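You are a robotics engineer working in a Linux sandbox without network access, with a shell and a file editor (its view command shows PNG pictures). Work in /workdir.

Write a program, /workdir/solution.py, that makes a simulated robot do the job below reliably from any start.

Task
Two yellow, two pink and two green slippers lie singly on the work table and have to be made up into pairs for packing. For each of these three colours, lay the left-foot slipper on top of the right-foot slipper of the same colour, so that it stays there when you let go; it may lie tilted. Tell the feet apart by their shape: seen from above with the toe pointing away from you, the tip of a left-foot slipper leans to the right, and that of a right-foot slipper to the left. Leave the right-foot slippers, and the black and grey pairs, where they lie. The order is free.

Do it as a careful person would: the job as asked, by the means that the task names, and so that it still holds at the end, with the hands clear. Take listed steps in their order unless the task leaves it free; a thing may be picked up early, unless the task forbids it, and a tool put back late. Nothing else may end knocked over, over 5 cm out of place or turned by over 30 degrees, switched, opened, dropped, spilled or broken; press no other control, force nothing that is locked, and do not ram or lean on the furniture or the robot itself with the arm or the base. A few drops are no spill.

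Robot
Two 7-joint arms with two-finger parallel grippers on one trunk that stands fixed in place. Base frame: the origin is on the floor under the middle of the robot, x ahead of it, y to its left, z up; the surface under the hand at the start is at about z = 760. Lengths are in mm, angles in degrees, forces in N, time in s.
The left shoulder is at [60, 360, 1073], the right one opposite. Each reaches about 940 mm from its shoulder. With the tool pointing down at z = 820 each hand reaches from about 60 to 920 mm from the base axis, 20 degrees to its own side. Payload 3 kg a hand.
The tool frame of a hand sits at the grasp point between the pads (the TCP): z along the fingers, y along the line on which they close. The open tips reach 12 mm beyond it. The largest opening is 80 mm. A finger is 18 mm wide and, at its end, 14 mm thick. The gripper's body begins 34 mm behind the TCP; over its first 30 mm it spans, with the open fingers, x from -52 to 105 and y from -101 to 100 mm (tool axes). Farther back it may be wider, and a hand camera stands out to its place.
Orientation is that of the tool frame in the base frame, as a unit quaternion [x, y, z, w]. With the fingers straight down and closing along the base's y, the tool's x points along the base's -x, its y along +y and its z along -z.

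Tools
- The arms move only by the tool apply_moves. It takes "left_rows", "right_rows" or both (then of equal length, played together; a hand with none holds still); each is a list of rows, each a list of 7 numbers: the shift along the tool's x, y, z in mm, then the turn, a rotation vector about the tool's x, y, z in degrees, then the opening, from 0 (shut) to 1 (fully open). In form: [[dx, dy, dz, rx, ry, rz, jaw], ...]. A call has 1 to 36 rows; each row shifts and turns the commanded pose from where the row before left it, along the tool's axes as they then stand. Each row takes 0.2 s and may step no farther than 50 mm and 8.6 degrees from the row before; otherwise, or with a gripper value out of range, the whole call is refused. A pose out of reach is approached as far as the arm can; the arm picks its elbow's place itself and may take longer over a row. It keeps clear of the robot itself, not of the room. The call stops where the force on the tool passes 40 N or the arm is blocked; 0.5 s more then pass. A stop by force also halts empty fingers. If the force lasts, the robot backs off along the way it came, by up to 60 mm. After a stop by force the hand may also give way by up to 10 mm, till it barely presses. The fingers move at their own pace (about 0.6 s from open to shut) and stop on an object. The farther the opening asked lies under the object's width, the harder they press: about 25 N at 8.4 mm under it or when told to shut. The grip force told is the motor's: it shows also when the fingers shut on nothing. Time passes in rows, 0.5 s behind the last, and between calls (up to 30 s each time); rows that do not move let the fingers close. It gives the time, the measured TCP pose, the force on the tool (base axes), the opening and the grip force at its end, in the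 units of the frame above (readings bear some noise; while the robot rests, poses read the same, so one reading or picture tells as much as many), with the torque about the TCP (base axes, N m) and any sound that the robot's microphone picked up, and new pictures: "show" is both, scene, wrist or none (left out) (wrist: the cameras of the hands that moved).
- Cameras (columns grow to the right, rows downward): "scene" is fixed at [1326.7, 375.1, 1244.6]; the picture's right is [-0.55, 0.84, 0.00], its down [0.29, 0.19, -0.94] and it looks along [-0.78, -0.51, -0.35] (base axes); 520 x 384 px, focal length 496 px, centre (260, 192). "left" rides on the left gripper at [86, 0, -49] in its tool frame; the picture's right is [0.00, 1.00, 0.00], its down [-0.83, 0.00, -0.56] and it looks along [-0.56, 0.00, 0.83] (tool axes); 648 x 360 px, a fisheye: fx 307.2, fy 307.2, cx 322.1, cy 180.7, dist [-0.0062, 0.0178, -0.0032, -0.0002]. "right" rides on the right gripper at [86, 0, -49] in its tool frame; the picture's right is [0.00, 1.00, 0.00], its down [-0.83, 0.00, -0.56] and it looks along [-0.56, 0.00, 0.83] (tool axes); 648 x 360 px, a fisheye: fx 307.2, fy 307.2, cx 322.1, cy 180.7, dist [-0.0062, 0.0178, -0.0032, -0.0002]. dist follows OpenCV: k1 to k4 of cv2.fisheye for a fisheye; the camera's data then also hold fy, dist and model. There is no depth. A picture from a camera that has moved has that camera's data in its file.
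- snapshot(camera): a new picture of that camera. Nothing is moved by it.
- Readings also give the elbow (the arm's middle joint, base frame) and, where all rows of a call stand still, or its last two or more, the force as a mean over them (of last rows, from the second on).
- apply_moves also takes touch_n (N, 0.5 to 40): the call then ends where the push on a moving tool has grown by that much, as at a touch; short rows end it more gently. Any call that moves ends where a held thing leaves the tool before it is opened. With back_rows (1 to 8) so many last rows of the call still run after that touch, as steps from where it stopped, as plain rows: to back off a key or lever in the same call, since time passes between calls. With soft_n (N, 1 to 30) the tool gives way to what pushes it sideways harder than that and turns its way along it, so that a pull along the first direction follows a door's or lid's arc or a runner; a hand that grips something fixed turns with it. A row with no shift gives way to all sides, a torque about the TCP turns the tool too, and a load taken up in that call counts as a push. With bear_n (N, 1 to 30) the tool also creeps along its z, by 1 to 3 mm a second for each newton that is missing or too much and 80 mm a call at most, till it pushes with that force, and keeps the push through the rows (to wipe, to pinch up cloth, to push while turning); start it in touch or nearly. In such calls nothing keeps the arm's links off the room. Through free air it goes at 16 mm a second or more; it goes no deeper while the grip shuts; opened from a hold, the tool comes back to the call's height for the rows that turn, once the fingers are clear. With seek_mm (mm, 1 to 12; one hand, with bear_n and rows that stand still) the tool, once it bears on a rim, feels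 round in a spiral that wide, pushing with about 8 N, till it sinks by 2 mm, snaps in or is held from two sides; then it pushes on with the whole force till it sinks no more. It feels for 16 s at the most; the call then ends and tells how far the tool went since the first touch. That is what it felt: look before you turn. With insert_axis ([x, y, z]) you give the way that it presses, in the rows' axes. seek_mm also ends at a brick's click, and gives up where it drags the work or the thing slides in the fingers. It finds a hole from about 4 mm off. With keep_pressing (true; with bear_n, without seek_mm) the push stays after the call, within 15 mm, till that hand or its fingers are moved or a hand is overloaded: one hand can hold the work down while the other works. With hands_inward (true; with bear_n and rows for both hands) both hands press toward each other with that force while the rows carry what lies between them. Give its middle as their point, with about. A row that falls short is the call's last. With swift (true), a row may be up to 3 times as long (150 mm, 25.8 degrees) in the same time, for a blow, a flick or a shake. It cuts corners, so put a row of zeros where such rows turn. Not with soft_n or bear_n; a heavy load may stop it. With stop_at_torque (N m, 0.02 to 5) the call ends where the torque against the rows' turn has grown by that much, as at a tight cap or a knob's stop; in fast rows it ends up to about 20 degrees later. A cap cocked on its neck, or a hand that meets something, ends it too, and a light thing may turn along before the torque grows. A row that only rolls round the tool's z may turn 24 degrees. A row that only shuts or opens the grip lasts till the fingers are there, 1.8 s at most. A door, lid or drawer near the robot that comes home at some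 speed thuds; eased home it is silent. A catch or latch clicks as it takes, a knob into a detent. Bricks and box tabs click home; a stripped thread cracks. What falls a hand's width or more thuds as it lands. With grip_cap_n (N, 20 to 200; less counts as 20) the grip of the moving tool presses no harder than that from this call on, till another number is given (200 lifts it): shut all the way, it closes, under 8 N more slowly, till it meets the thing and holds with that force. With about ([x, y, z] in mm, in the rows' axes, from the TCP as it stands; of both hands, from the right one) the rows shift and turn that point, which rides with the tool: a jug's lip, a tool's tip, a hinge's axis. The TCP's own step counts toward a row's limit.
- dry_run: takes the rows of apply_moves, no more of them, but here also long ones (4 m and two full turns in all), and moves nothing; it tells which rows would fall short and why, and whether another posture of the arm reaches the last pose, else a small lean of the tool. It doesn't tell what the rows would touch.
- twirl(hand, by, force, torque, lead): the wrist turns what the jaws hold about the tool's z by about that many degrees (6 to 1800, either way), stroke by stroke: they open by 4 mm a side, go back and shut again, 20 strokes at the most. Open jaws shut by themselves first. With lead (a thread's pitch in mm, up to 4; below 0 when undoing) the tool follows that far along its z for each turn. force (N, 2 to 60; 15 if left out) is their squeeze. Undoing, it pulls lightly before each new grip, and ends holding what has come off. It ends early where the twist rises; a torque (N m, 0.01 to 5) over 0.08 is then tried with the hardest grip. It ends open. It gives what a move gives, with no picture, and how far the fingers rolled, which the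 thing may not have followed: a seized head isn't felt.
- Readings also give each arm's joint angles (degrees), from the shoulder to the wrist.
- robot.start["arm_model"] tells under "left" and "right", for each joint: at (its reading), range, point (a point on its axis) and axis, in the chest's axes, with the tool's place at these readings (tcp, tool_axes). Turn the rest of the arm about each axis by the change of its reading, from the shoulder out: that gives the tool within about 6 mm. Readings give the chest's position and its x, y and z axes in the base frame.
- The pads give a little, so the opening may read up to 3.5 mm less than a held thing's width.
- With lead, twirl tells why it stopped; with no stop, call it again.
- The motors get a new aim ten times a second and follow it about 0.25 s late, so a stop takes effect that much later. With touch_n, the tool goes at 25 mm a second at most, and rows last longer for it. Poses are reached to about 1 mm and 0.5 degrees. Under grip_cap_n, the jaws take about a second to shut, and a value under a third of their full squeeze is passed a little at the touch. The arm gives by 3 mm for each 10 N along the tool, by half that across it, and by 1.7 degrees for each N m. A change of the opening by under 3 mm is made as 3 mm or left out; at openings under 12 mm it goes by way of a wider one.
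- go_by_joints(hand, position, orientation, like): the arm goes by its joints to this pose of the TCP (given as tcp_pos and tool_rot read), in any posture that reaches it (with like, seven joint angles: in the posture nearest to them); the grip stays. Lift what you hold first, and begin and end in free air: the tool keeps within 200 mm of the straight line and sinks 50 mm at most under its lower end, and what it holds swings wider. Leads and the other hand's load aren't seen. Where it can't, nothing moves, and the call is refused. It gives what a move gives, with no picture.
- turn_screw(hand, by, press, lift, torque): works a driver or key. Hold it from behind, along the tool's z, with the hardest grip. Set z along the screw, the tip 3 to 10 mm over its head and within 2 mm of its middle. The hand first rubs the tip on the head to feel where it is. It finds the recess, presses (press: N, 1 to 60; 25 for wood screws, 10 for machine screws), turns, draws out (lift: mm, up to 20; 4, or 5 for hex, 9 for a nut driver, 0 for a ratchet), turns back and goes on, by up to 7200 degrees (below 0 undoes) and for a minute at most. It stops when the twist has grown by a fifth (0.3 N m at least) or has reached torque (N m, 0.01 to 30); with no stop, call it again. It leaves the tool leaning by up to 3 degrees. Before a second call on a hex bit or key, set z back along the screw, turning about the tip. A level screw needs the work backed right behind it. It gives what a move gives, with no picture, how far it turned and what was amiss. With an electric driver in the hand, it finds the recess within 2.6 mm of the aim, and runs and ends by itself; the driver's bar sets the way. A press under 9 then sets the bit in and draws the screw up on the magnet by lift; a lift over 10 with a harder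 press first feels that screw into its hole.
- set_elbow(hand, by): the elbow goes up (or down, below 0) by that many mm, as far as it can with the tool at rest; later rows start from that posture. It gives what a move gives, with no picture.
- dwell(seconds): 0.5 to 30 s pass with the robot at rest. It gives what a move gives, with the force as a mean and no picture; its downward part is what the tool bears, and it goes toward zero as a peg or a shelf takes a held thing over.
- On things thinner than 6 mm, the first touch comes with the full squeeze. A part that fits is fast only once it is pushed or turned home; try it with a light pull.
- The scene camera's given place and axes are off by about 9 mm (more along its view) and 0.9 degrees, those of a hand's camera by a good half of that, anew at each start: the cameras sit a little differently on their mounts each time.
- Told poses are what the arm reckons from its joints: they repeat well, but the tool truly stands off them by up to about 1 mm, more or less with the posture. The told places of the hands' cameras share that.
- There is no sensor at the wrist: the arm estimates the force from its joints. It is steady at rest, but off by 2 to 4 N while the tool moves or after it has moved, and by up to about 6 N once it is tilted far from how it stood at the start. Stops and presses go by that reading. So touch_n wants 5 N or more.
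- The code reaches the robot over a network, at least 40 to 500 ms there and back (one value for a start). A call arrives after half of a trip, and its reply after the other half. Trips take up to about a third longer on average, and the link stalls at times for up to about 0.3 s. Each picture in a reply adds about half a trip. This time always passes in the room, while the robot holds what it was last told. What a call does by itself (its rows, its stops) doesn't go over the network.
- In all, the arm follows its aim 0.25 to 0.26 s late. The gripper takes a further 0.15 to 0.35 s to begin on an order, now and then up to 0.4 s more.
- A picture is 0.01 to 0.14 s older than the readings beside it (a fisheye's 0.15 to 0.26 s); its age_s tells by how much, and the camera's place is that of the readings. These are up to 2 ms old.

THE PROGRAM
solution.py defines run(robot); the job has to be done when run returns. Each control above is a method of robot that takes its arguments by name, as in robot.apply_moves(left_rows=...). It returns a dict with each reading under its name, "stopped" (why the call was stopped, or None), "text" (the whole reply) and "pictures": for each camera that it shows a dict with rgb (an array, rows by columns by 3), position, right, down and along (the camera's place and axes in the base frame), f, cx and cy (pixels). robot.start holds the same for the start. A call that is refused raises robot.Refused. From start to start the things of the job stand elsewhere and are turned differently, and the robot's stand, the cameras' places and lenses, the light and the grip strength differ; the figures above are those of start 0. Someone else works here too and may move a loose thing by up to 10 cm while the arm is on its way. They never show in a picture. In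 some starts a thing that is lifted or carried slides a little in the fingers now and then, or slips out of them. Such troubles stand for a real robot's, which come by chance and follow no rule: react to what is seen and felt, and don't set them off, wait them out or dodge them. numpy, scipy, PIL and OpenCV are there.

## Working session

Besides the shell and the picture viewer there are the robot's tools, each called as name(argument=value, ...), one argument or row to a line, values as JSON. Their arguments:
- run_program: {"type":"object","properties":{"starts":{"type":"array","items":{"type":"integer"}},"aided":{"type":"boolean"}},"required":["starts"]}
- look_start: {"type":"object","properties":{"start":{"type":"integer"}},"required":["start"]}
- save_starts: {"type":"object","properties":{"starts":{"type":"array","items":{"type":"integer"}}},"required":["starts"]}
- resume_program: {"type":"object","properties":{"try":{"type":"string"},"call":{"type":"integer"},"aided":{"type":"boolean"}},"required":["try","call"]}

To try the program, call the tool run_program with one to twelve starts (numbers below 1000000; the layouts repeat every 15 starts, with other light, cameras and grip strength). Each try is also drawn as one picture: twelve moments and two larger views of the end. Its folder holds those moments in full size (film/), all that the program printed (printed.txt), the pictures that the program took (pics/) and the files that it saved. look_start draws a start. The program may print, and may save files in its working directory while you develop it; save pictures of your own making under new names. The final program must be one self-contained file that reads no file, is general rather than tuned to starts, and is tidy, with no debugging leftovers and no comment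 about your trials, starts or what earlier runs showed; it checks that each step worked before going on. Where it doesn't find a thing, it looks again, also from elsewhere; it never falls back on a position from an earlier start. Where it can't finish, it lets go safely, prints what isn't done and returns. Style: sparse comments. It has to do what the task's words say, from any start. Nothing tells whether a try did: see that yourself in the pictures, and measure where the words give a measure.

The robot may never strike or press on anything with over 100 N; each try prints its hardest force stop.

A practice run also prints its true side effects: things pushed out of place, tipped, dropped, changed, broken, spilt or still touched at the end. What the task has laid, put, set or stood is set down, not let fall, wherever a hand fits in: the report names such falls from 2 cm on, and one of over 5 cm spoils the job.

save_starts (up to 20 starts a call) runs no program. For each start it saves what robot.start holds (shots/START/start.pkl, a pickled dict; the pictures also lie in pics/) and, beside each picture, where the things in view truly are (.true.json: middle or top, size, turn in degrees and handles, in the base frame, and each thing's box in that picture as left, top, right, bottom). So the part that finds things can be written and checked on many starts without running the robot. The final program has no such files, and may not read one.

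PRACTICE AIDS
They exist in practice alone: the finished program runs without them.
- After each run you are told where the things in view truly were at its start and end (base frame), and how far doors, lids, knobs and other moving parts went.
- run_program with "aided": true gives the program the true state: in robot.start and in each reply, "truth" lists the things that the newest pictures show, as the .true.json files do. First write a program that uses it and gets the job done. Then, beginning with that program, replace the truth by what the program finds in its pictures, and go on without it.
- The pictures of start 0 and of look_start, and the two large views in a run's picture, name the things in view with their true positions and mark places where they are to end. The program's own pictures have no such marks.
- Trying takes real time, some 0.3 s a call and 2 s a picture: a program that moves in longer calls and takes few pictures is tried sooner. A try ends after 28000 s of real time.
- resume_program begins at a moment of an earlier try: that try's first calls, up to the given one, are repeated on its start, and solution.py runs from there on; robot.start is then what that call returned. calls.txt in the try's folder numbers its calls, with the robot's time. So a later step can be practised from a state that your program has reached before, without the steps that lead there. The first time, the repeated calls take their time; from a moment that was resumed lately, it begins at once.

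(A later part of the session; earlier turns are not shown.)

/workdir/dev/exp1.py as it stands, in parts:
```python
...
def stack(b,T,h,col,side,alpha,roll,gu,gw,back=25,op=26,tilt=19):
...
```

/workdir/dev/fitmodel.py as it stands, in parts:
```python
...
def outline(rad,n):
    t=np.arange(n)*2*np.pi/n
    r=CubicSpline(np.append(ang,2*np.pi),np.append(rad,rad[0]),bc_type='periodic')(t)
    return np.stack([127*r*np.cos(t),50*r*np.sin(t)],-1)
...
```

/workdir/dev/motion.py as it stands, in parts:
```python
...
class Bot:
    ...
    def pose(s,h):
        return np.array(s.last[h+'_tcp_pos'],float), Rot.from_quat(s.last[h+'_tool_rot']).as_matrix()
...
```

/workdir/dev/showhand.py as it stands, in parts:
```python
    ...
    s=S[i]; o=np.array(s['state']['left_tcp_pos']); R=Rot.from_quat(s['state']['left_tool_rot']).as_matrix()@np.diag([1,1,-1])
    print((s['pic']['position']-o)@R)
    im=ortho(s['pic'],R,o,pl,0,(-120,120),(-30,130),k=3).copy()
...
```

run_program(
  starts=[2,3,7,9],
  aided=true,
)

```text
start 2: the program ran to its end; ended at 39 s after 23 calls; force stops 0; side effects: none; picture: runs/008_start2/film.png
truly, at the start (base frame, mm): yellow left-foot slipper middle [429.0, -144.0, 798.0], turned -89.0 degrees; yellow right-foot slipper middle [385.0, -278.0, 798.0], turned 85.0 degrees; pink left-foot slipper middle [369.0, 111.0, 796.0], turned -92.0 degrees; pink right-foot slipper middle [365.0, -15.0, 796.0], turned -92.0 degrees; green left-foot slipper middle [704.0, -59.0, 800.0], turned -92.0 degrees; green right-foot slipper middle [700.0, -200.0, 800.0], turned -92.0 degrees; loop tie middle [408.0, -448.0, 783.0]; loop tie middle [407.0, -447.0, 782.0]; loop tie middle [403.0, -453.0, 783.0]; loop tie middle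 [409.0, -441.0, 778.0]; loop tie middle [401.0, -457.0, 783.0]; loop tie middle [401.0, -459.0, 783.0]; loop tie middle [406.0, -436.0, 776.0]; loop tie middle [401.0, -463.0, 782.0]; loop tie middle [397.0, -467.0, 782.0]; clear plastic bag middle [414.0, -471.0, 777.0]
truly, at the end (base frame, mm): yellow left-foot slipper middle [429.0, -144.0, 798.0], turned -89.0 degrees; yellow right-foot slipper middle [385.0, -278.0, 798.0], turned 85.0 degrees; pink left-foot slipper middle [369.0, 111.0, 796.0], turned -92.0 degrees; pink right-foot slipper middle [365.0, -15.0, 796.0], turned -92.0 degrees; green left-foot slipper middle [704.0, -59.0, 800.0], turned -92.0 degrees; green right-foot slipper middle [700.0, -200.0, 800.0], turned -92.0 degrees; loop tie middle [401.0, -457.0, 783.0]; loop tie middle [401.0, -459.0, 783.0]; loop tie middle [401.0, -463.0, 782.0]; loop tie middle [403.0, -453.0, 783.0]; loop tie middle [397.0, -467.0, 782.0]; loop tie middle [408.0, -448.0, 783.0]; loop tie middle [407.0, -447.0, 782.0]; clear plastic bag middle [414.0, -471.0, 777.0]; loop tie middle [409.0, -441.0, 778.0]; loop tie middle [406.0, -436.0, 776.0]
left side [ 480.1  330.1 1079.8] [30.9, -25.8, -26.5, 141.6, -7.5, 60.6, -69.8] [18.1, 427.9, 1389.9]
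right side [ 479.9 -329.9 1080.5] [7.6, -23.2, -4.9, 141.6, 3.5, 60.3, -78.6] [12.0, -373.1, 1396.0]
left down [ 446.8  120.4 1040.6] [46.2, -22.9, -13.6, 154.3, -53.4, 28.7, -104.1] [40.1, 409.1, 1395.1]
left down [ 714.9   89.5 1042.4] [37.6, 18.5, -15.9, 110.2, -22.7, 21.9, -137.2] [213.0, 271.0, 1347.9]
right down [ 444.8 -180.4 1040.5] [15.7, -30.0, 9.5, 163.3, -30.4, 17.7, -128.3] [-28.1, -370.0, 1386.9]
right down [ 716.2 -209.7 1042.1] [5.3, 12.3, 6.8, 118.8, -27.6, 17.4, -144.2] [206.0, -337.1, 1364.1]

start 3: the program ran to its end; ended at 35 s after 23 calls; force stops 0; side effects: none; picture: runs/008_start3/film.png
truly, at the start (base frame, mm): yellow left-foot slipper middle [472.0, -188.0, 798.0], turned -88.0 degrees; yellow right-foot slipper middle [445.0, -337.0, 798.0], turned 101.0 degrees; pink left-foot slipper middle [411.0, 67.0, 796.0], turned -91.0 degrees; pink right-foot slipper middle [368.0, -60.0, 796.0], turned -89.0 degrees; green left-foot slipper middle [747.0, -102.0, 800.0], turned -91.0 degrees; green right-foot slipper middle [783.0, -270.0, 800.0], turned 108.0 degrees; black right-foot slipper middle [643.0, 138.0, 801.0], turned -175.0 degrees; hang tag middle [332.0, 177.0, 766.0], turned -43.0 degrees; hang tag middle [343.0, 204.0, 773.0], turned -126.0 degrees; hang tag middle [325.0, 192.0, 774.0], turned -6.0 degrees; hang tag middle [350.0, 203.0, 765.0], turned 80.0 degrees; hang tag middle [344.0, 212.0, 772.0], turned 63.0 degrees; hang tag middle [328.0, 203.0, 775.0], turned -60.0 degrees; hang tag middle [323.0, 173.0, 764.0], turned -100.0 degrees; black left-foot slipper middle [634.0, 250.0, 832.0], turned 5.0 degrees; hang tag middle [322.0, 204.0, 778.0], turned -115.0 degrees
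truly, at the end (base frame, mm): yellow left-foot slipper middle [472.0, -188.0, 798.0], turned -88.0 degrees; yellow right-foot slipper middle [445.0, -337.0, 798.0], turned 101.0 degrees; pink left-foot slipper middle [411.0, 67.0, 796.0], turned -91.0 degrees; pink right-foot slipper middle [368.0, -60.0, 796.0], turned -89.0 degrees; green left-foot slipper middle [747.0, -102.0, 800.0], turned -91.0 degrees; green right-foot slipper middle [783.0, -270.0, 800.0], turned 108.0 degrees; loop tie middle [448.0, -497.0, 783.0]; loop tie middle [446.0, -501.0, 783.0]; loop tie middle [447.0, -503.0, 783.0]; loop tie middle [453.0, -492.0, 783.0]; loop tie middle [453.0, -491.0, 782.0]; loop tie middle [446.0, -507.0, 782.0]; loop tie middle [443.0, -511.0, 782.0]; loop tie middle [454.0, -485.0, 778.0]; loop tie middle [451.0, -480.0, 776.0]; clear plastic bag middle [459.0, -515.0, 777.0]
left side [ 480.   329.5 1080. ] [24.7, -24.6, -20.8, 141.4, -4.2, 60.5, -72.3] [16.9, 411.9, 1392.0]
right side [ 479.6 -330.3 1080.2] [13.5, -23.5, -10.5, 141.7, 0.7, 60.3, -76.3] [12.8, -387.0, 1394.9]
left down [ 446.5  119.5 1042.5] [35.6, -22.8, -3.3, 155.2, -48.0, 25.2, -107.5] [25.2, 391.1, 1395.8]
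left down [ 716.    90.1 1041.6] [28.1, 18.2, -6.0, 109.5, -29.1, 23.1, -133.2] [220.0, 284.0, 1347.8]
right down [ 444.9 -179.7 1041.6] [21.3, -29.5, 3.1, 162.6, -37.6, 19.3, -123.3] [-20.0, -386.1, 1389.0]
right down [ 715.3 -210.2 1041.3] [15.5, 12.1, -3.5, 119.5, -23.0, 16.2, -147.4] [203.0, -326.1, 1365.1]

start 7: the program ran to its end; ended at 38 s after 23 calls; force stops 0; side effects: none; picture: runs/008_start7/film.png
truly, at the start (base frame, mm): yellow left-foot slipper middle [483.0, -5.0, 798.0], turned -81.0 degrees; yellow right-foot slipper middle [456.0, -113.0, 798.0], turned -85.0 degrees; pink left-foot slipper middle [390.0, 239.0, 796.0], turned -84.0 degrees; pink right-foot slipper middle [403.0, 114.0, 796.0], turned -84.0 degrees; green left-foot slipper middle [800.0, 126.0, 800.0], turned 101.0 degrees; green right-foot slipper middle [848.0, -46.0, 801.0], turned 114.0 degrees; black right-foot slipper middle [610.0, 340.0, 801.0], turned -168.0 degrees; black left-foot slipper middle [587.0, 450.0, 832.0], turned 12.0 degrees; grey right-foot slipper middle [753.0, 338.0, 800.0], turned -177.0 degrees; grey left-foot slipper middle [748.0, 445.0, 829.0], turned 3.0 degrees; loop tie middle [504.0, -309.0, 782.0]; loop tie middle [504.0, -310.0, 783.0]; loop tie middle [500.0, -315.0, 783.0]; loop tie middle [505.0, -302.0, 778.0]; loop tie middle [499.0, -319.0, 783.0]; loop tie middle [501.0, -298.0, 776.0]
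truly, at the end (base frame, mm): yellow left-foot slipper middle [483.0, -5.0, 798.0], turned -81.0 degrees; yellow right-foot slipper middle [456.0, -113.0, 798.0], turned -85.0 degrees; pink left-foot slipper middle [390.0, 239.0, 796.0], turned -84.0 degrees; pink right-foot slipper middle [403.0, 114.0, 796.0], turned -84.0 degrees; green left-foot slipper middle [800.0, 126.0, 800.0], turned 101.0 degrees; green right-foot slipper middle [848.0, -46.0, 801.0], turned 114.0 degrees; spray bottle middle [535.0, -752.0, 1055.0], turned 16.0 degrees; black left-foot slipper middle [587.0, 450.0, 832.0], turned 12.0 degrees; beige tray middle [348.0, 420.0, 767.0], turned -84.0 degrees; hang tag middle [301.0, 391.0, 772.0], turned 109.0 degrees; loop tie middle [497.0, -330.0, 782.0]; hang tag middle [304.0, 375.0, 772.0], turned 71.0 degrees; hang tag middle [284.0, 378.0, 777.0], turned 92.0 degrees; loop tie middle [500.0, -326.0, 782.0]; hang tag middle [304.0, 366.0, 773.0], turned -119.0 degrees; hang tag middle [315.0, 378.0, 766.0], turned -110.0 degrees
left side [ 479.8  329.9 1079.8] [7.7, -23.3, -5.0, 141.9, 3.4, 59.9, -78.7] [11.9, 373.9, 1396.0]
right side [ 479.8 -329.9 1080.2] [17.4, -23.9, -14.1, 141.8, -1.0, 59.9, -75.1] [13.1, -395.9, 1394.0]
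left down [ 444.7  119.8 1040.4] [14.9, -24.4, 18.4, 157.1, -31.5, 20.3, -119.3] [-4.0, 349.9, 1393.2]
left down [ 716.8   90.1 1041.9] [6.3, 19.2, 17.5, 108.0, -40.8, 26.8, -126.3] [235.0, 315.9, 1344.8]
right down [ 445.9 -179.4 1041.9] [24.3, -29.2, -0.3, 162.1, -41.6, 20.1, -120.2] [-15.0, -393.9, 1389.0]
right down [ 715.5 -211.4 1041.3] [18.5, 12.1, -6.7, 119.8, -21.8, 15.5, -148.1] [202.0, -322.9, 1365.0]

start 9: the program ran to its end; ended at 38 s after 23 calls; force stops 0; side effects: none; picture: runs/008_start9/film.png
truly, at the start (base frame, mm): yellow left-foot slipper middle [502.0, -209.0, 798.0], turned -92.0 degrees; yellow right-foot slipper middle [455.0, -309.0, 798.0], turned -96.0 degrees; pink left-foot slipper middle [456.0, 48.0, 796.0], turned -95.0 degrees; pink right-foot slipper middle [445.0, -77.0, 796.0], turned -95.0 degrees; green left-foot slipper middle [781.0, -139.0, 800.0], turned -95.0 degrees; green right-foot slipper middle [884.0, -309.0, 800.0], turned -85.0 degrees; loop tie middle [466.0, -512.0, 783.0]; loop tie middle [465.0, -511.0, 782.0]; loop tie middle [460.0, -516.0, 783.0]; loop tie middle [459.0, -521.0, 783.0]; loop tie middle [459.0, -523.0, 783.0]; loop tie middle [458.0, -527.0, 782.0]; loop tie middle [468.0, -505.0, 778.0]; loop tie middle [455.0, -530.0, 782.0]; loop tie middle [465.0, -500.0, 776.0]; black right-foot slipper middle [691.0, 107.0, 801.0], turned -179.0 degrees
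truly, at the end (base frame, mm): yellow left-foot slipper middle [502.0, -209.0, 798.0], turned -92.0 degrees; yellow right-foot slipper middle [455.0, -309.0, 798.0], turned -96.0 degrees; pink left-foot slipper middle [456.0, 48.0, 796.0], turned -95.0 degrees; pink right-foot slipper middle [445.0, -77.0, 796.0], turned -95.0 degrees; green left-foot slipper middle [781.0, -139.0, 800.0], turned -95.0 degrees; green right-foot slipper middle [884.0, -309.0, 800.0], turned -85.0 degrees; loop tie middle [460.0, -516.0, 783.0]; loop tie middle [459.0, -521.0, 783.0]; loop tie middle [466.0, -512.0, 783.0]; loop tie middle [465.0, -511.0, 782.0]; loop tie middle [459.0, -523.0, 783.0]; loop tie middle [458.0, -527.0, 782.0]; loop tie middle [455.0, -530.0, 782.0]; loop tie middle [468.0, -505.0, 778.0]; loop tie middle [465.0, -500.0, 776.0]; clear plastic bag middle [471.0, -535.0, 777.0]
left side [ 479.6  329.4 1079.9] [17.7, -23.9, -14.3, 141.8, -1.2, 60.1, -74.9] [13.8, 395.9, 1394.0]
right side [ 479.7 -329.6 1080.2] [7.1, -23.2, -4.4, 141.7, 3.5, 60.3, -78.7] [12.0, -372.1, 1396.1]
left down [ 445.5  120.2 1041.3] [28.1, -23.0, 4.4, 155.8, -42.8, 23.5, -111.1] [14.9, 377.0, 1396.0]
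left down [ 716.3   88.7 1042.1] [20.8, 18.3, 1.9, 108.9, -32.7, 24.1, -131.2] [225.0, 294.1, 1346.8]
right down [ 445.8 -180.3 1042. ] [14.8, -30.1, 10.5, 163.2, -29.8, 17.5, -128.4] [-29.1, -367.9, 1386.9]
right down [ 716.6 -209.9 1042.1] [3.8, 12.5, 8.2, 118.8, -28.2, 17.3, -143.9] [207.1, -338.0, 1364.0]
```

```bash
cd /workdir; python3 -c "
import pickle,numpy as np,cv2
D=pickle.load(open('tmp/col.pkl','rb'))
out=[]
for i in range(len(D['bg'])):
    r=[]
    for c in ['yellow','pink','green','bg']:
        p=D[c][i][1].astype(float)+8
        if len(p)<300: r+= [np.nan]*3; continue
        r+=[np.median(np.log(p[:,0]/p[:,1])),np.median(np.log(p[:,2]/p[:,1])),np.median(np.log(p[:,0]))]
    out.append(r)
out=np.array(out); np.set_printoptions(precision=2,suppress=True,linewidth=160)
print(np.nanpercentile(out,[0,5,50,95,100],axis=0))
ok=~np.isnan(out).any(1); o=out[ok]
print(np.percentile(o-np.tile(o[:,6:9],4),[0,5,50,95,100],axis=0))
print(np.percentile(o[:,5]-o[:,11],[0,5,50,95,100]))
S=pickle.load(open('runs/008_start7/shots.pkl','rb'))
ims=[s['pic']['rgb'][:,:,::-1] for s in S]
cv2.imwrite('tmp/a.png',np.vstack([np.hstack([ims[i] for i in r]) for r in [(3,4),(6,8),(5,7)]]))
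"
```

```text
[[-0.08 -0.46  4.84  0.15 -0.07  4.82 -0.32 -0.27  4.08 -0.07 -0.03  4.06]
 [ 0.01 -0.43  5.09  0.23 -0.03  4.9  -0.21 -0.23  4.75  0.03  0.    4.16]
 [ 0.07 -0.36  5.32  0.29  0.02  5.17 -0.15 -0.18  5.01  0.13  0.05  4.43]
 [ 0.12 -0.28  5.54  0.34  0.08  5.4  -0.1  -0.11  5.25  0.3   0.11  4.66]
 [ 0.16 -0.24  5.56  0.39  0.12  5.51 -0.06 -0.06  5.32  0.36  0.18  4.75]]
[[ 0.13 -0.26 -0.05  0.36  0.15 -0.33  0.    0.    0.    0.18  0.18 -0.96]
 [ 0.18 -0.23  0.12  0.39  0.17 -0.14  0.    0.    0.    0.21  0.2  -0.8 ]
 [ 0.22 -0.18  0.32  0.44  0.19  0.15  0.    0.    0.    0.29  0.22 -0.61]
 [ 0.25 -0.14  0.47  0.48  0.22  0.42  0.    0.    0.    0.45  0.25 -0.36]
 [ 0.27 -0.11  1.16  0.5   0.24  1.2   0.    0.    0.    0.5   0.26  0.44]]
[0.28 0.44 0.77 1.02 1.11]
```

View /workdir/tmp/a.png

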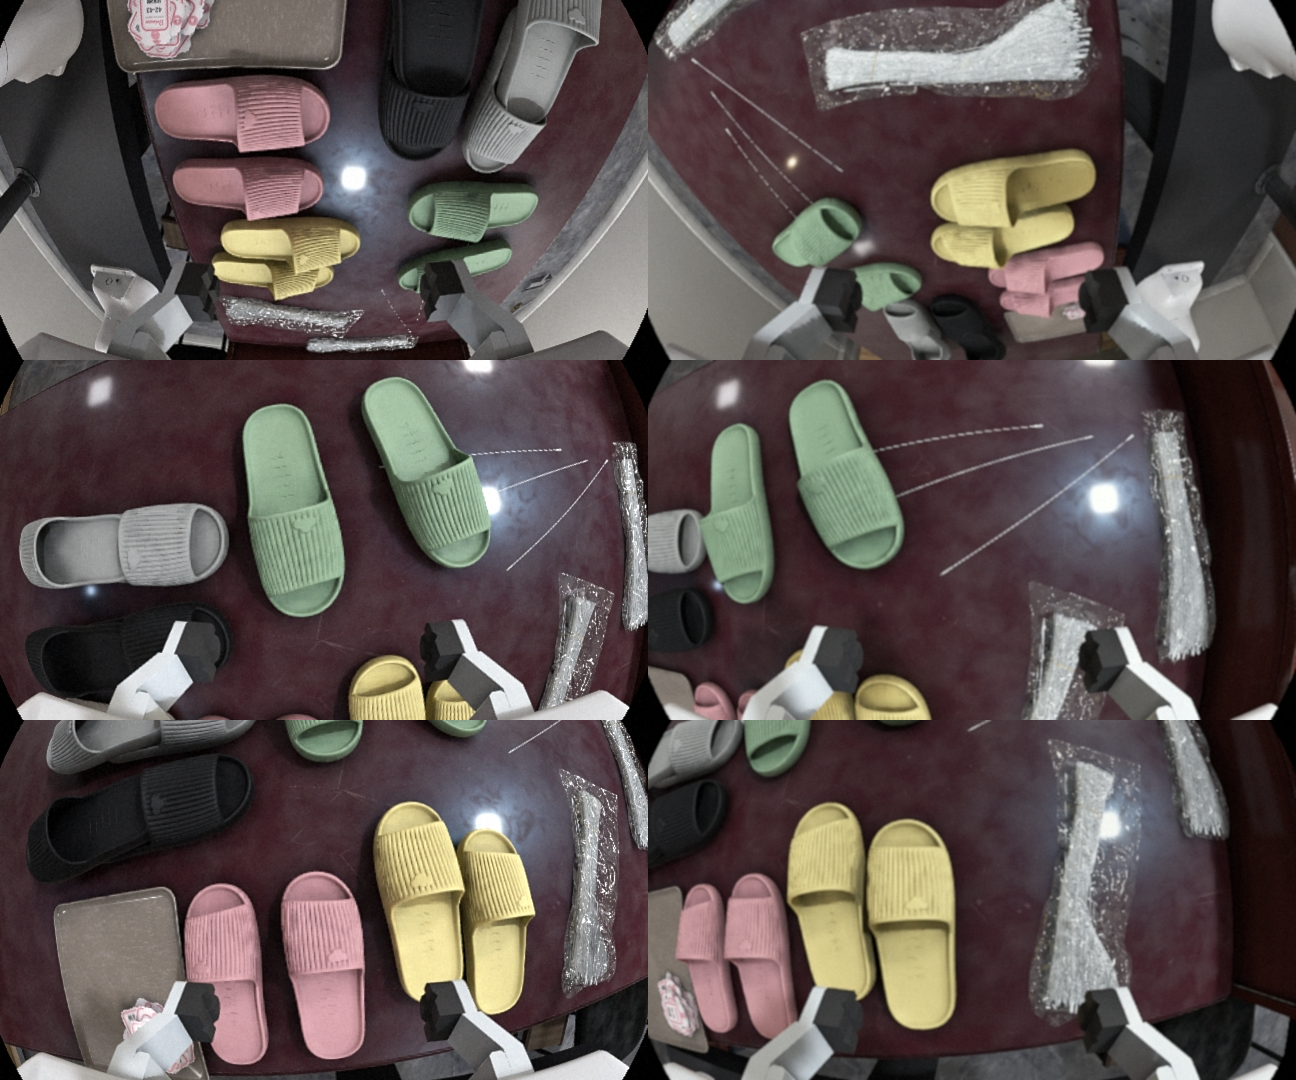

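```bash
cd /workdir; mkdir -p src; cat > src/a_see.py <<'EOF'
"""Pairs up slippers: each left-foot slipper is pinched by its strap and laid on its right-foot mate."""
import copy
import itertools

import cv2
import numpy as np
from scipy.interpolate import CubicSpline
from scipy.ndimage import gaussian_filter, gaussian_filter1d, map_coordinates
from scipy.spatial import cKDTree
from scipy.spatial.transform import Rotation
from scipy.special import expit

TABLE = 760.0
UP = np.array([0.0, 0.0, 1.0])
LEFT, RIGHT = 1, -1
SIDE = {'left': 1, 'right': -1}
SCALE = {'green': 267 / 254, 'yellow': 1.0, 'pink': 240 / 254}
CHROMA = {'green': (-0.15, -0.18), 'yellow': (0.07, -0.36), 'pink': (0.29, 0.02)}  # log R/G, log B/G


def unit(v):
    return v / (np.linalg.norm(v, axis=-1, keepdims=True) + 1e-9)


def turn(axis, degrees):
    return Rotation.from_euler(axis, degrees, degrees=True).as_matrix()


def spin(vector):
    return Rotation.from_rotvec(vector).as_matrix()


def wrap(degrees):
    return (degrees + 180) % 360 - 180


class Pose:
    def __init__(self, rot, pos):
        self.rot, self.pos = np.array(rot, float), np.array(pos, float)

    def __call__(self, points):
        return np.asarray(points, float) @ self.rot.T + self.pos

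    def __matmul__(self, other):
        return Pose(self.rot @ other.rot, self(other.pos))

    def __add__(self, shift):
        return Pose(self.rot, self.pos + shift)

    def inv(self):
        return Pose(self.rot.T, -self.pos @ self.rot)

    def back(self, mm):
        return self + -mm * self.rot[:, 2]

    def angle_to(self, other):
        return np.degrees(Rotation.from_matrix(self.rot.T @ other.rot).magnitude())


# Shape of a left-foot slipper, 254 mm long: x to the toe, y to its left, z up from the sole.

def sole_outline(count):
    radii = [1.004, 1.022, 1.084, 1.133, 1.055, 0.965, 0.930, 1.063, 1.110, 1.034,
             1.004, 1.038, 1.116, 1.064, 0.919, 0.964, 1.077, 1.197, 1.147, 1.047, 1.004]
    angle = np.arange(count) * 2 * np.pi / count
    radius = CubicSpline(np.linspace(0, 2 * np.pi, len(radii)), radii, bc_type='periodic')(angle)
    return np.c_[127 * radius * np.cos(angle), 50 * radius * np.sin(angle)]


def rim_height(x):
    return np.interp(x, [-127, -64, 0, 64, 127], [28.8, 28.4, 30.8, 27.3, 26.0])


def sole_surface(count):
    edge = sole_outline(count)
    along = np.roll(edge, -1, 0) - np.roll(edge, 1, 0)
    outward = unit(np.c_[along[:, 1], -along[:, 0]])
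    profile = [(0, 8), (0.12, 2), (0.4, 0), (0.85, 0.6), (1, 3.5)]
    return np.array([np.c_[edge - inset * outward, share * rim_height(edge[:, 0])] for share, inset in profile])


def strap_surface(rows, columns):
    s, angle = np.linspace(0, 1, rows)[:, None], np.linspace(0, np.pi, columns)

    def along(rear, middle, front):
        return 2 * rear * (s - 0.5) * (s - 1) - 4 * middle * s * (s - 1) + 2 * front * s * (s - 0.5)

    power = along(0.82, 0.93, 1.03)
    left = (np.sign(np.cos(angle)) * np.abs(np.cos(angle)) ** power + 1) / 2
    rise = np.abs(np.sin(angle)) ** power
    rear = -6.8 + 1.1 * left + 18.2 * (1 - (1 - rise) ** 1.6)
    front = 99.2 - 8.5 * left - 6.4 * rise
    x = rear + (front - rear) * s
    edge, inset = sole_outline(120), along(0.9, 1.7, 2.0)
    y_left = np.interp(along(-5.7, 42.5, 90.7), *edge[59:0:-1].T) - inset
    y_right = np.interp(along(-6.8, 46.2, 99.2), *edge[61:].T) + inset
    y = y_right + (y_left - y_right) * left - 3.3 * rise ** 2
    base = rim_height(x) - 2
    return np.stack([x, y, base + (along(76.0, 59.8, 47.5) - base) * rise], -1)


def quads(rows, columns, closed, first):
    i, j = np.meshgrid(np.arange(rows - 1), np.arange(columns - (not closed)), indexing='ij')
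    k = (j + 1) % columns
    return first + np.stack([i * columns + j, i * columns + k, (i + 1) * columns + k,
                             (i + 1) * columns + j], -1).reshape(-1, 4)


MESH = np.concatenate([sole_surface(60).reshape(-1, 3), strap_surface(7, 25).reshape(-1, 3)])
FACES = np.concatenate([quads(5, 60, True, 0), quads(7, 25, False, 300)])
CAPS = [np.arange(60), np.arange(240, 300)]


class Slipper:
    def __init__(self, colour, foot, pose, flat=True):
        self.colour, self.foot, self.pose, self.flat = colour, foot, pose, flat
        self.scale = SCALE[colour]

    def at(self, pose, flat=False):
        return Slipper(self.colour, self.foot, pose, flat)

    def sized(self, points):
        return np.asarray(points, float) * self.scale * [1, self.foot, 1]

    def world(self, points):
        return self.pose(self.sized(points))

    @property
    def middle(self):
        return self.world([0, 0, 30])

    @property
    def heading(self):
        return np.degrees(np.arctan2(self.pose.rot[1, 0], self.pose.rot[0, 0]))

    @property
    def tilt(self):
        return np.degrees(np.arccos(np.clip(self.pose.rot[2, 2], -1, 1)))

    def gap_to(self, other):
        return np.linalg.norm(self.world(MESH) - other.world(MESH), axis=1).max()


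def colour_cast(a, b, bright):
    span = 1.0
    counts = np.histogram2d(a[bright], b[bright], 200, [[-span, span]] * 2)[0]
    density = np.sqrt(gaussian_filter(counts, 3))
    casts = np.array(list(itertools.product(np.arange(-0.2, 0.21, 0.01), repeat=2)))
    votes = sum(map_coordinates(density, (casts + centre + span).T * 100 - 0.5, order=1)
                for centre in [(0.0, 0.0), *CHROMA.values()])
    return casts[np.argmax(votes * np.exp(-(casts ** 2).sum(1) / (2 * 0.2 ** 2)))]


def colour_maps(rgb):
    """For each colour, how much each pixel looks like it, from 0 to 1."""
    log = np.log(cv2.GaussianBlur(rgb, (0, 0), 0.8) + 8)
    a, b, light = log[..., 0] - log[..., 1], log[..., 2] - log[..., 1], log.max(-1)
    cast = colour_cast(a, b, (light > np.percentile(light, 60)) & (light < np.log(255)))
    a, b = a - cast[0], b - cast[1]
    washed = 1 - 0.4 * expit((light - np.log(250)) / 0.03)
    maps = {}
    for colour, centre in CHROMA.items():
        full = np.hypot(*centre)
        along, across = (a * centre[0] + b * centre[1]) / full, np.abs(a * centre[1] - b * centre[0]) / full
        maps[colour] = (expit((along - 0.55 * full * washed) / 0.02) * expit((0.42 * along + 0.02 - across) / 0.015)
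                        * expit((light - np.log(30)) / 0.1))
    # The table has the hue of pink, but is darker.
    table = np.percentile(light[maps['pink'] >= min(0.5, maps['pink'].max())], 25)
    maps['pink'] *= expit((light - min(table + 0.55, np.log(150))) / 0.07)
    return maps


class View:
    """One picture. mount is its camera's estimated offset (shift, rotation vector), shared between views."""

    def __init__(self, name, picture, mount):
        self.name, self.picture, self.mount = name, picture, mount
        self.rgb = np.asarray(picture['rgb'], np.float32)
        self.shape = self.rgb.shape[:2]
        self.maps = colour_maps(self.rgb)
        u, _, vt = np.linalg.svd(np.array([picture[k] for k in ('right', 'down', 'along')], float).T)
        self.told = Pose(u @ vt, picture['position'])
        self.free = np.ones(self.shape, np.uint8)
        if picture.get('model') == 'fisheye':
            rows, columns = np.indices(self.shape)
            self.free[np.hypot(columns - picture['cx'], rows - picture['cy']) > 1.04 * picture['f']] = 0
        self.free[:3] = self.free[-3:] = self.free[:, :3] = self.free[:, -3:] = 0

    @property
    def to_camera(self):
        return Pose(spin(self.mount[3:]), self.mount[:3]) @ self.told.inv()

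    def lens(self, q):
        pic = self.picture
        if pic.get('model') == 'fisheye':
            radius = np.hypot(q[..., 0], q[..., 1]) + 1e-9
            angle = np.arctan2(radius, q[..., 2])
            gain = angle * np.polyval([*pic['dist'][::-1], 1], np.minimum(angle, 1.5) ** 2) / radius
        else:
            gain = 1 / np.maximum(q[..., 2], 1)
        return q[..., :2] * gain[..., None] * [pic['f'], pic.get('fy', pic['f'])] + [pic['cx'], pic['cy']]

    def pixels(self, points):
        return self.lens(self.to_camera(points))

    def hide(self, corners):
        """Leaves out the part of the picture that a convex body covers."""
        q = self.to_camera(corners)
        q = q[q[:, 2] > 0.2 * np.linalg.norm(q, axis=1)]
        if len(q) > 3:
            hull = cv2.convexHull(np.clip(self.lens(q), -2000, 2000).astype(np.int32))
            cv2.fillConvexPoly(self.free, hull, 0)
            cv2.polylines(self.free, [hull], True, 0, 9)


def sample(image, pixels, order=1):
    return map_coordinates(image, [pixels[..., 1], pixels[..., 0]], order=order, mode='nearest')


class Outline:
    """A slipper's silhouette in a view: mask, edge points, their outward normals and places in space."""

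    def __init__(self, view, slipper, zoom=2):
        self.mask = np.zeros(view.shape, np.uint8)
        self.points, self.normals, self.places = np.zeros((0, 2)), np.zeros((0, 2)), np.zeros((0, 3))
        corners = slipper.world(MESH)
        q = view.to_camera(corners)
        pixels = view.lens(q)
        size = np.array(view.shape[::-1])
        low, high = np.maximum(pixels.min(0).astype(int) - 2, 0), np.minimum(pixels.max(0).astype(int) + 3, size)
        self.depth = np.linalg.norm(view.to_camera(slipper.middle))
        if np.median(q[:, 2]) < 10 or (high - low < 8).any():
            return
        fine = np.zeros((high - low)[::-1] * zoom, np.uint8)
        fixed = np.round(((pixels - low + 0.5) * zoom - 0.5) * 16).astype(np.int32)
        for face in fixed[FACES]:
            cv2.fillConvexPoly(fine, face, 1, 8, 4)
        for cap in CAPS:
            cv2.fillPoly(fine, [fixed[cap]], 1, 8, 4)
        self.mask[low[1]:high[1], low[0]:high[0]] = fine[::zoom, ::zoom]
        loops = cv2.findContours(fine, cv2.RETR_EXTERNAL, cv2.CHAIN_APPROX_NONE)[0]
        loop = max(loops, key=len, default=np.zeros((0, 1, 2)))[:, 0].astype(float)
        if len(loop) < 30:
            return
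        along = gaussian_filter1d(loop, 3 * zoom, axis=0, order=1, mode='wrap')
        pick = slice(0, None, max(2 * zoom, len(loop) // 160))
        self.points = (gaussian_filter1d(loop, zoom, axis=0, mode='wrap')[pick] + 0.5) / zoom - 0.5 + low
        self.normals = unit(np.c_[-along[pick, 1], along[pick, 0]])
        self.places = corners[cKDTree(pixels).query(self.points)[1]]


def find_edges(view, colour, outline, others, reach):
    """Searches across an outline for the true edge. Gives offsets in pixels, and which points count and hit."""
    points, normals = outline.points, outline.normals
    counts = np.ones(len(points), bool)
    for offset in (-3, 0, 3):
        spot = points + offset * normals
        counts &= (sample(view.free, spot, 0) > 0) & (sample(others, spot, 0) == 0)
    steps = np.arange(-reach - 4, reach + 4.5)
    line = points[:, None] + steps[:, None] * normals[:, None]
    total = np.cumsum(sample(view.maps[colour], line), 1)
    drop = (2 * total[:, 4:-4] - total[:, :-8] - total[:, 8:]) / 4
    drop *= sample(view.free, line[:, 4:-4], 0) * (1 - sample(others, line[:, 8:], 0))
    best = np.argmax(drop * (1 - 0.4 * (steps[4:-4] / reach) ** 2), 1)
    hits = counts & (drop[np.arange(len(best)), best] > 0.4)
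    near = steps[4:-4][best, None] + 0.5 + np.arange(-3, 3.1, 0.5)
    line = points[:, None] + near[..., None] * normals[:, None]
    shades = np.sqrt(np.stack([sample(view.rgb[..., k], line) for k in range(3)], -1) + 8)
    change = (np.diff(shades, axis=1) ** 2).sum(-1) ** 2 + 1e-12
    offsets = (change * (near[:, 1:] - 0.25)).sum(1) / change.sum(1)
    return offsets, counts, hits


def union(view, outlines):
    mask = np.zeros(view.shape, np.uint8)
    for outline in outlines:
        mask |= outline.mask
    return mask


def mount_spread(name):
    shift, degrees = (7, 0.8) if name == 'scene' else (3, 0.45)
    return np.repeat([shift, np.radians(degrees)], 3)


def fit(slippers, views, fixed=(), reaches=(14, 10, 7, 5, 4), calibrate=(), trust=(30, 15)):
    """Moves the slippers, and the mounts of the cameras named, till the outlines lie on the pictures' edges.

    Gives each slipper's share of outline that matches, and the count of outline points in sight."""
    mounts = {v.name: v.mount for v in views if v.name in calibrate}
    column = {name: 6 * (len(slippers) + k) for k, name in enumerate(mounts)}
    size = 6 * (len(slippers) + len(mounts))
    first = [copy.copy(s) for s in slippers]
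    spread = np.repeat([trust[0], np.radians(trust[1])], 3)
    still = None
    for reach in reaches:
        if still is None or mounts:
            still = [union(v, [Outline(v, s, 1) for s in fixed]) for v in views]
        normal, pull = np.zeros((size, size)), np.zeros(size)
        matched, seen = np.zeros(len(slippers)), np.zeros(len(slippers))
        for view, covered in zip(views, still):
            outlines = [Outline(view, s, 2 if reach < 6 else 1) for s in slippers]
            camera = view.to_camera
            for k, (slipper, outline) in enumerate(zip(slippers, outlines)):
                if not len(outline.points):
                    continue
                others = covered | union(view, outlines[:k] + outlines[k + 1:])
                per_mm = view.picture['f'] / outline.depth
                offsets, counts, hits = find_edges(view, slipper.colour, outline, others,
                                                   int(max(3, reach * min(per_mm, 2))))
                noise = np.hypot(0.5, 0.5 * per_mm)
                seen[k] += counts.sum()
                matched[k] += np.exp(-0.5 * (offsets[hits] / (1.5 * noise)) ** 2).sum()
                offsets, places = offsets[hits], outline.places[hits]
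                q = camera(places)
                slope = np.stack([((view.lens(q + e) - view.lens(q)) * outline.normals[hits]).sum(1)
                                  for e in 0.1 * np.eye(3)], 1) / 0.1
                rows = np.zeros((len(q), size))
                push = slope @ camera.rot
                rows[:, 6 * k:6 * k + 6] = np.c_[push, np.cross(places - slipper.middle, push)]
                if view.name in mounts:
                    rows[:, column[view.name]:column[view.name] + 6] = np.c_[slope, np.cross(q, slope)]
                weights = 0.15 / noise ** 2 / (1 + (offsets / (noise * reach / 2.5)) ** 2) ** 2
                normal += rows.T @ (rows * weights[:, None])
                pull += rows.T @ (offsets * weights)
        errors, spreads = [], []
        for slipper, start in zip(slippers, first):
            error = np.r_[start.middle - slipper.middle,
                          Rotation.from_matrix(start.pose.rot @ slipper.pose.rot.T).as_rotvec()]
            allowed = spread.copy()
            if slipper.flat:
                error[2], allowed[2] = TABLE - slipper.pose.pos[2], 0.4
                error[3:5], allowed[3:5] = np.cross(slipper.pose.rot[:, 2], UP)[:2], 0.002
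            errors.append(error)
            spreads.append(allowed)
        errors = np.concatenate(errors + [-mount for mount in mounts.values()])
        stiffness = np.concatenate(spreads + [mount_spread(name) for name in mounts]) ** -2.0
        step = np.linalg.solve(normal + np.diag(stiffness), pull + stiffness * errors)
        for slipper, change in zip(slippers, step.reshape(-1, 6)):
            rot, middle = spin(change[3:]), slipper.middle
            slipper.pose = Pose(rot, middle + change[:3] - rot @ middle) @ slipper.pose
        for name, mount in mounts.items():
            mount += step[column[name]:column[name] + 6]
    return matched / np.maximum(seen, 30), seen


CELL = 4
GROUND = np.stack(np.meshgrid(np.arange(80, 1200, CELL), np.arange(-660, 660, CELL), [TABLE + 27],
                              indexing='ij'), -1)[:, :, 0]


def ground_map(views, colour):
    """The colour's map on the plane of the soles' rims, from -1 to 1; 0 where nothing is known."""
    total, weight = np.zeros(GROUND.shape[:2]), np.full(GROUND.shape[:2], 0.01)
    for view in views:
        pixels = view.pixels(GROUND)
        steep = unit(view.told.pos - GROUND)[..., 2] ** 4 * sample(view.free, pixels, 0)
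        total += steep * (2 * sample(view.maps[colour], pixels) - 1)
        weight += steep
    return (total / weight).astype(np.float32)


def footprint(colour, heading):
    half = 42
    edge = sole_outline(60) * SCALE[colour] @ turn('z', heading)[:2, :2].T / CELL + half
    stamp = np.zeros((2 * half + 1,) * 2, np.uint8)
    cv2.fillPoly(stamp, [np.round(edge[:, ::-1] * 16).astype(np.int32)], 1, 8, 4)
    return stamp


def spot_soles(views, colour, count):
    """The best places for sole-shaped patches of a colour, as (x, y, heading)."""
    ground, spots = ground_map(views, colour), []
    for _ in range(count):
        best = (-np.inf,)
        for heading in range(0, 180, 6):
            stamp = footprint(colour, heading) | footprint(colour, heading + 180)
            ring = cv2.dilate(stamp, np.ones((7, 7))) - stamp
            kernel = (stamp / stamp.sum() - 0.35 * ring / ring.sum()).astype(np.float32)
            match = cv2.filter2D(ground, -1, kernel, borderType=cv2.BORDER_REPLICATE)
            if match.max() > best[0]:
                best = (match.max(), np.unravel_index(match.argmax(), match.shape), heading, stamp)
        score, cell, heading, stamp = best
        if score < 0.2:
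            break
        spots.append((*GROUND[cell][:2], heading))
        taken = np.zeros_like(ground)
        taken[cell] = 1
        ground[cv2.filter2D(taken, -1, stamp.astype(np.float32)) > 0.5] = -1
    return spots


def lying(colour, foot, x, y, heading):
    return Slipper(colour, foot, Pose(turn('z', heading), [x, y, TABLE]))
EOF
cat > dev/lib.py <<'EOF'
import sys,pickle,json,time
sys.path.insert(0,'src')
from a_see import *
np.set_printoptions(precision=2,suppress=True,linewidth=170)
def true_slipper(t):
    return lying(t['name'].split()[0],LEFT if 'left' in t['name'] else RIGHT,t['centre'][0],t['centre'][1],t['yaw']+90)
def draw(view,slippers,K=1,maps=False):
    im=view.rgb[:,:,::-1].astype(np.uint8).copy()
    if maps:
        m=view.maps; im=(np.clip(m['yellow'][...,None]*[0,255,255]+m['pink'][...,None]*[200,100,255]+m['green'][...,None]*[0,200,0],0,255)*0.75+im*0.25).astype(np.uint8)
    im[view.free==0]=im[view.free==0]//2+np.array([60,0,0],np.uint8)
    im=cv2.resize(im,None,fx=K,fy=K,interpolation=cv2.INTER_CUBIC)
    for s in slippers:
        o=Outline(view,s)
        for p in o.points: cv2.circle(im,tuple(np.round((p+.5)*K-.5).astype(int)),1,(0,0,255) if s.foot==LEFT else (255,80,0),-1)
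    return im
def sheet(ims,cols=2,name='tmp/a.png'):
    h=max(i.shape[0] for i in ims); w=max(i.shape[1] for i in ims)
    ims=[np.pad(i,((0,h-i.shape[0]),(0,w-i.shape[1]),(0,0))) for i in ims]
    while len(ims)%cols: ims.append(np.zeros_like(ims[0]))
    cv2.imwrite(name,np.vstack([np.hstack(ims[i:i+cols]) for i in range(0,len(ims),cols)]))
EOF
cat > dev/t1.py <<'EOF'
from lib import *
ims=[]
for s in range(0,55,3):
    d=pickle.load(open(f'shots/{s}/start.pkl','rb'))
    c=['left','right','scene'][(s//3)%3]
    t=time.time(); v=View(c,d['pictures'][c],np.zeros(6))
    ims.append(cv2.resize(draw(v,[],maps=True),None,fx=.6,fy=.6,interpolation=cv2.INTER_AREA))
print(time.time()-t)
sheet(ims[:16],4)
EOF
python3 dev/t1.py
```

```text
0.05774807929992676
```

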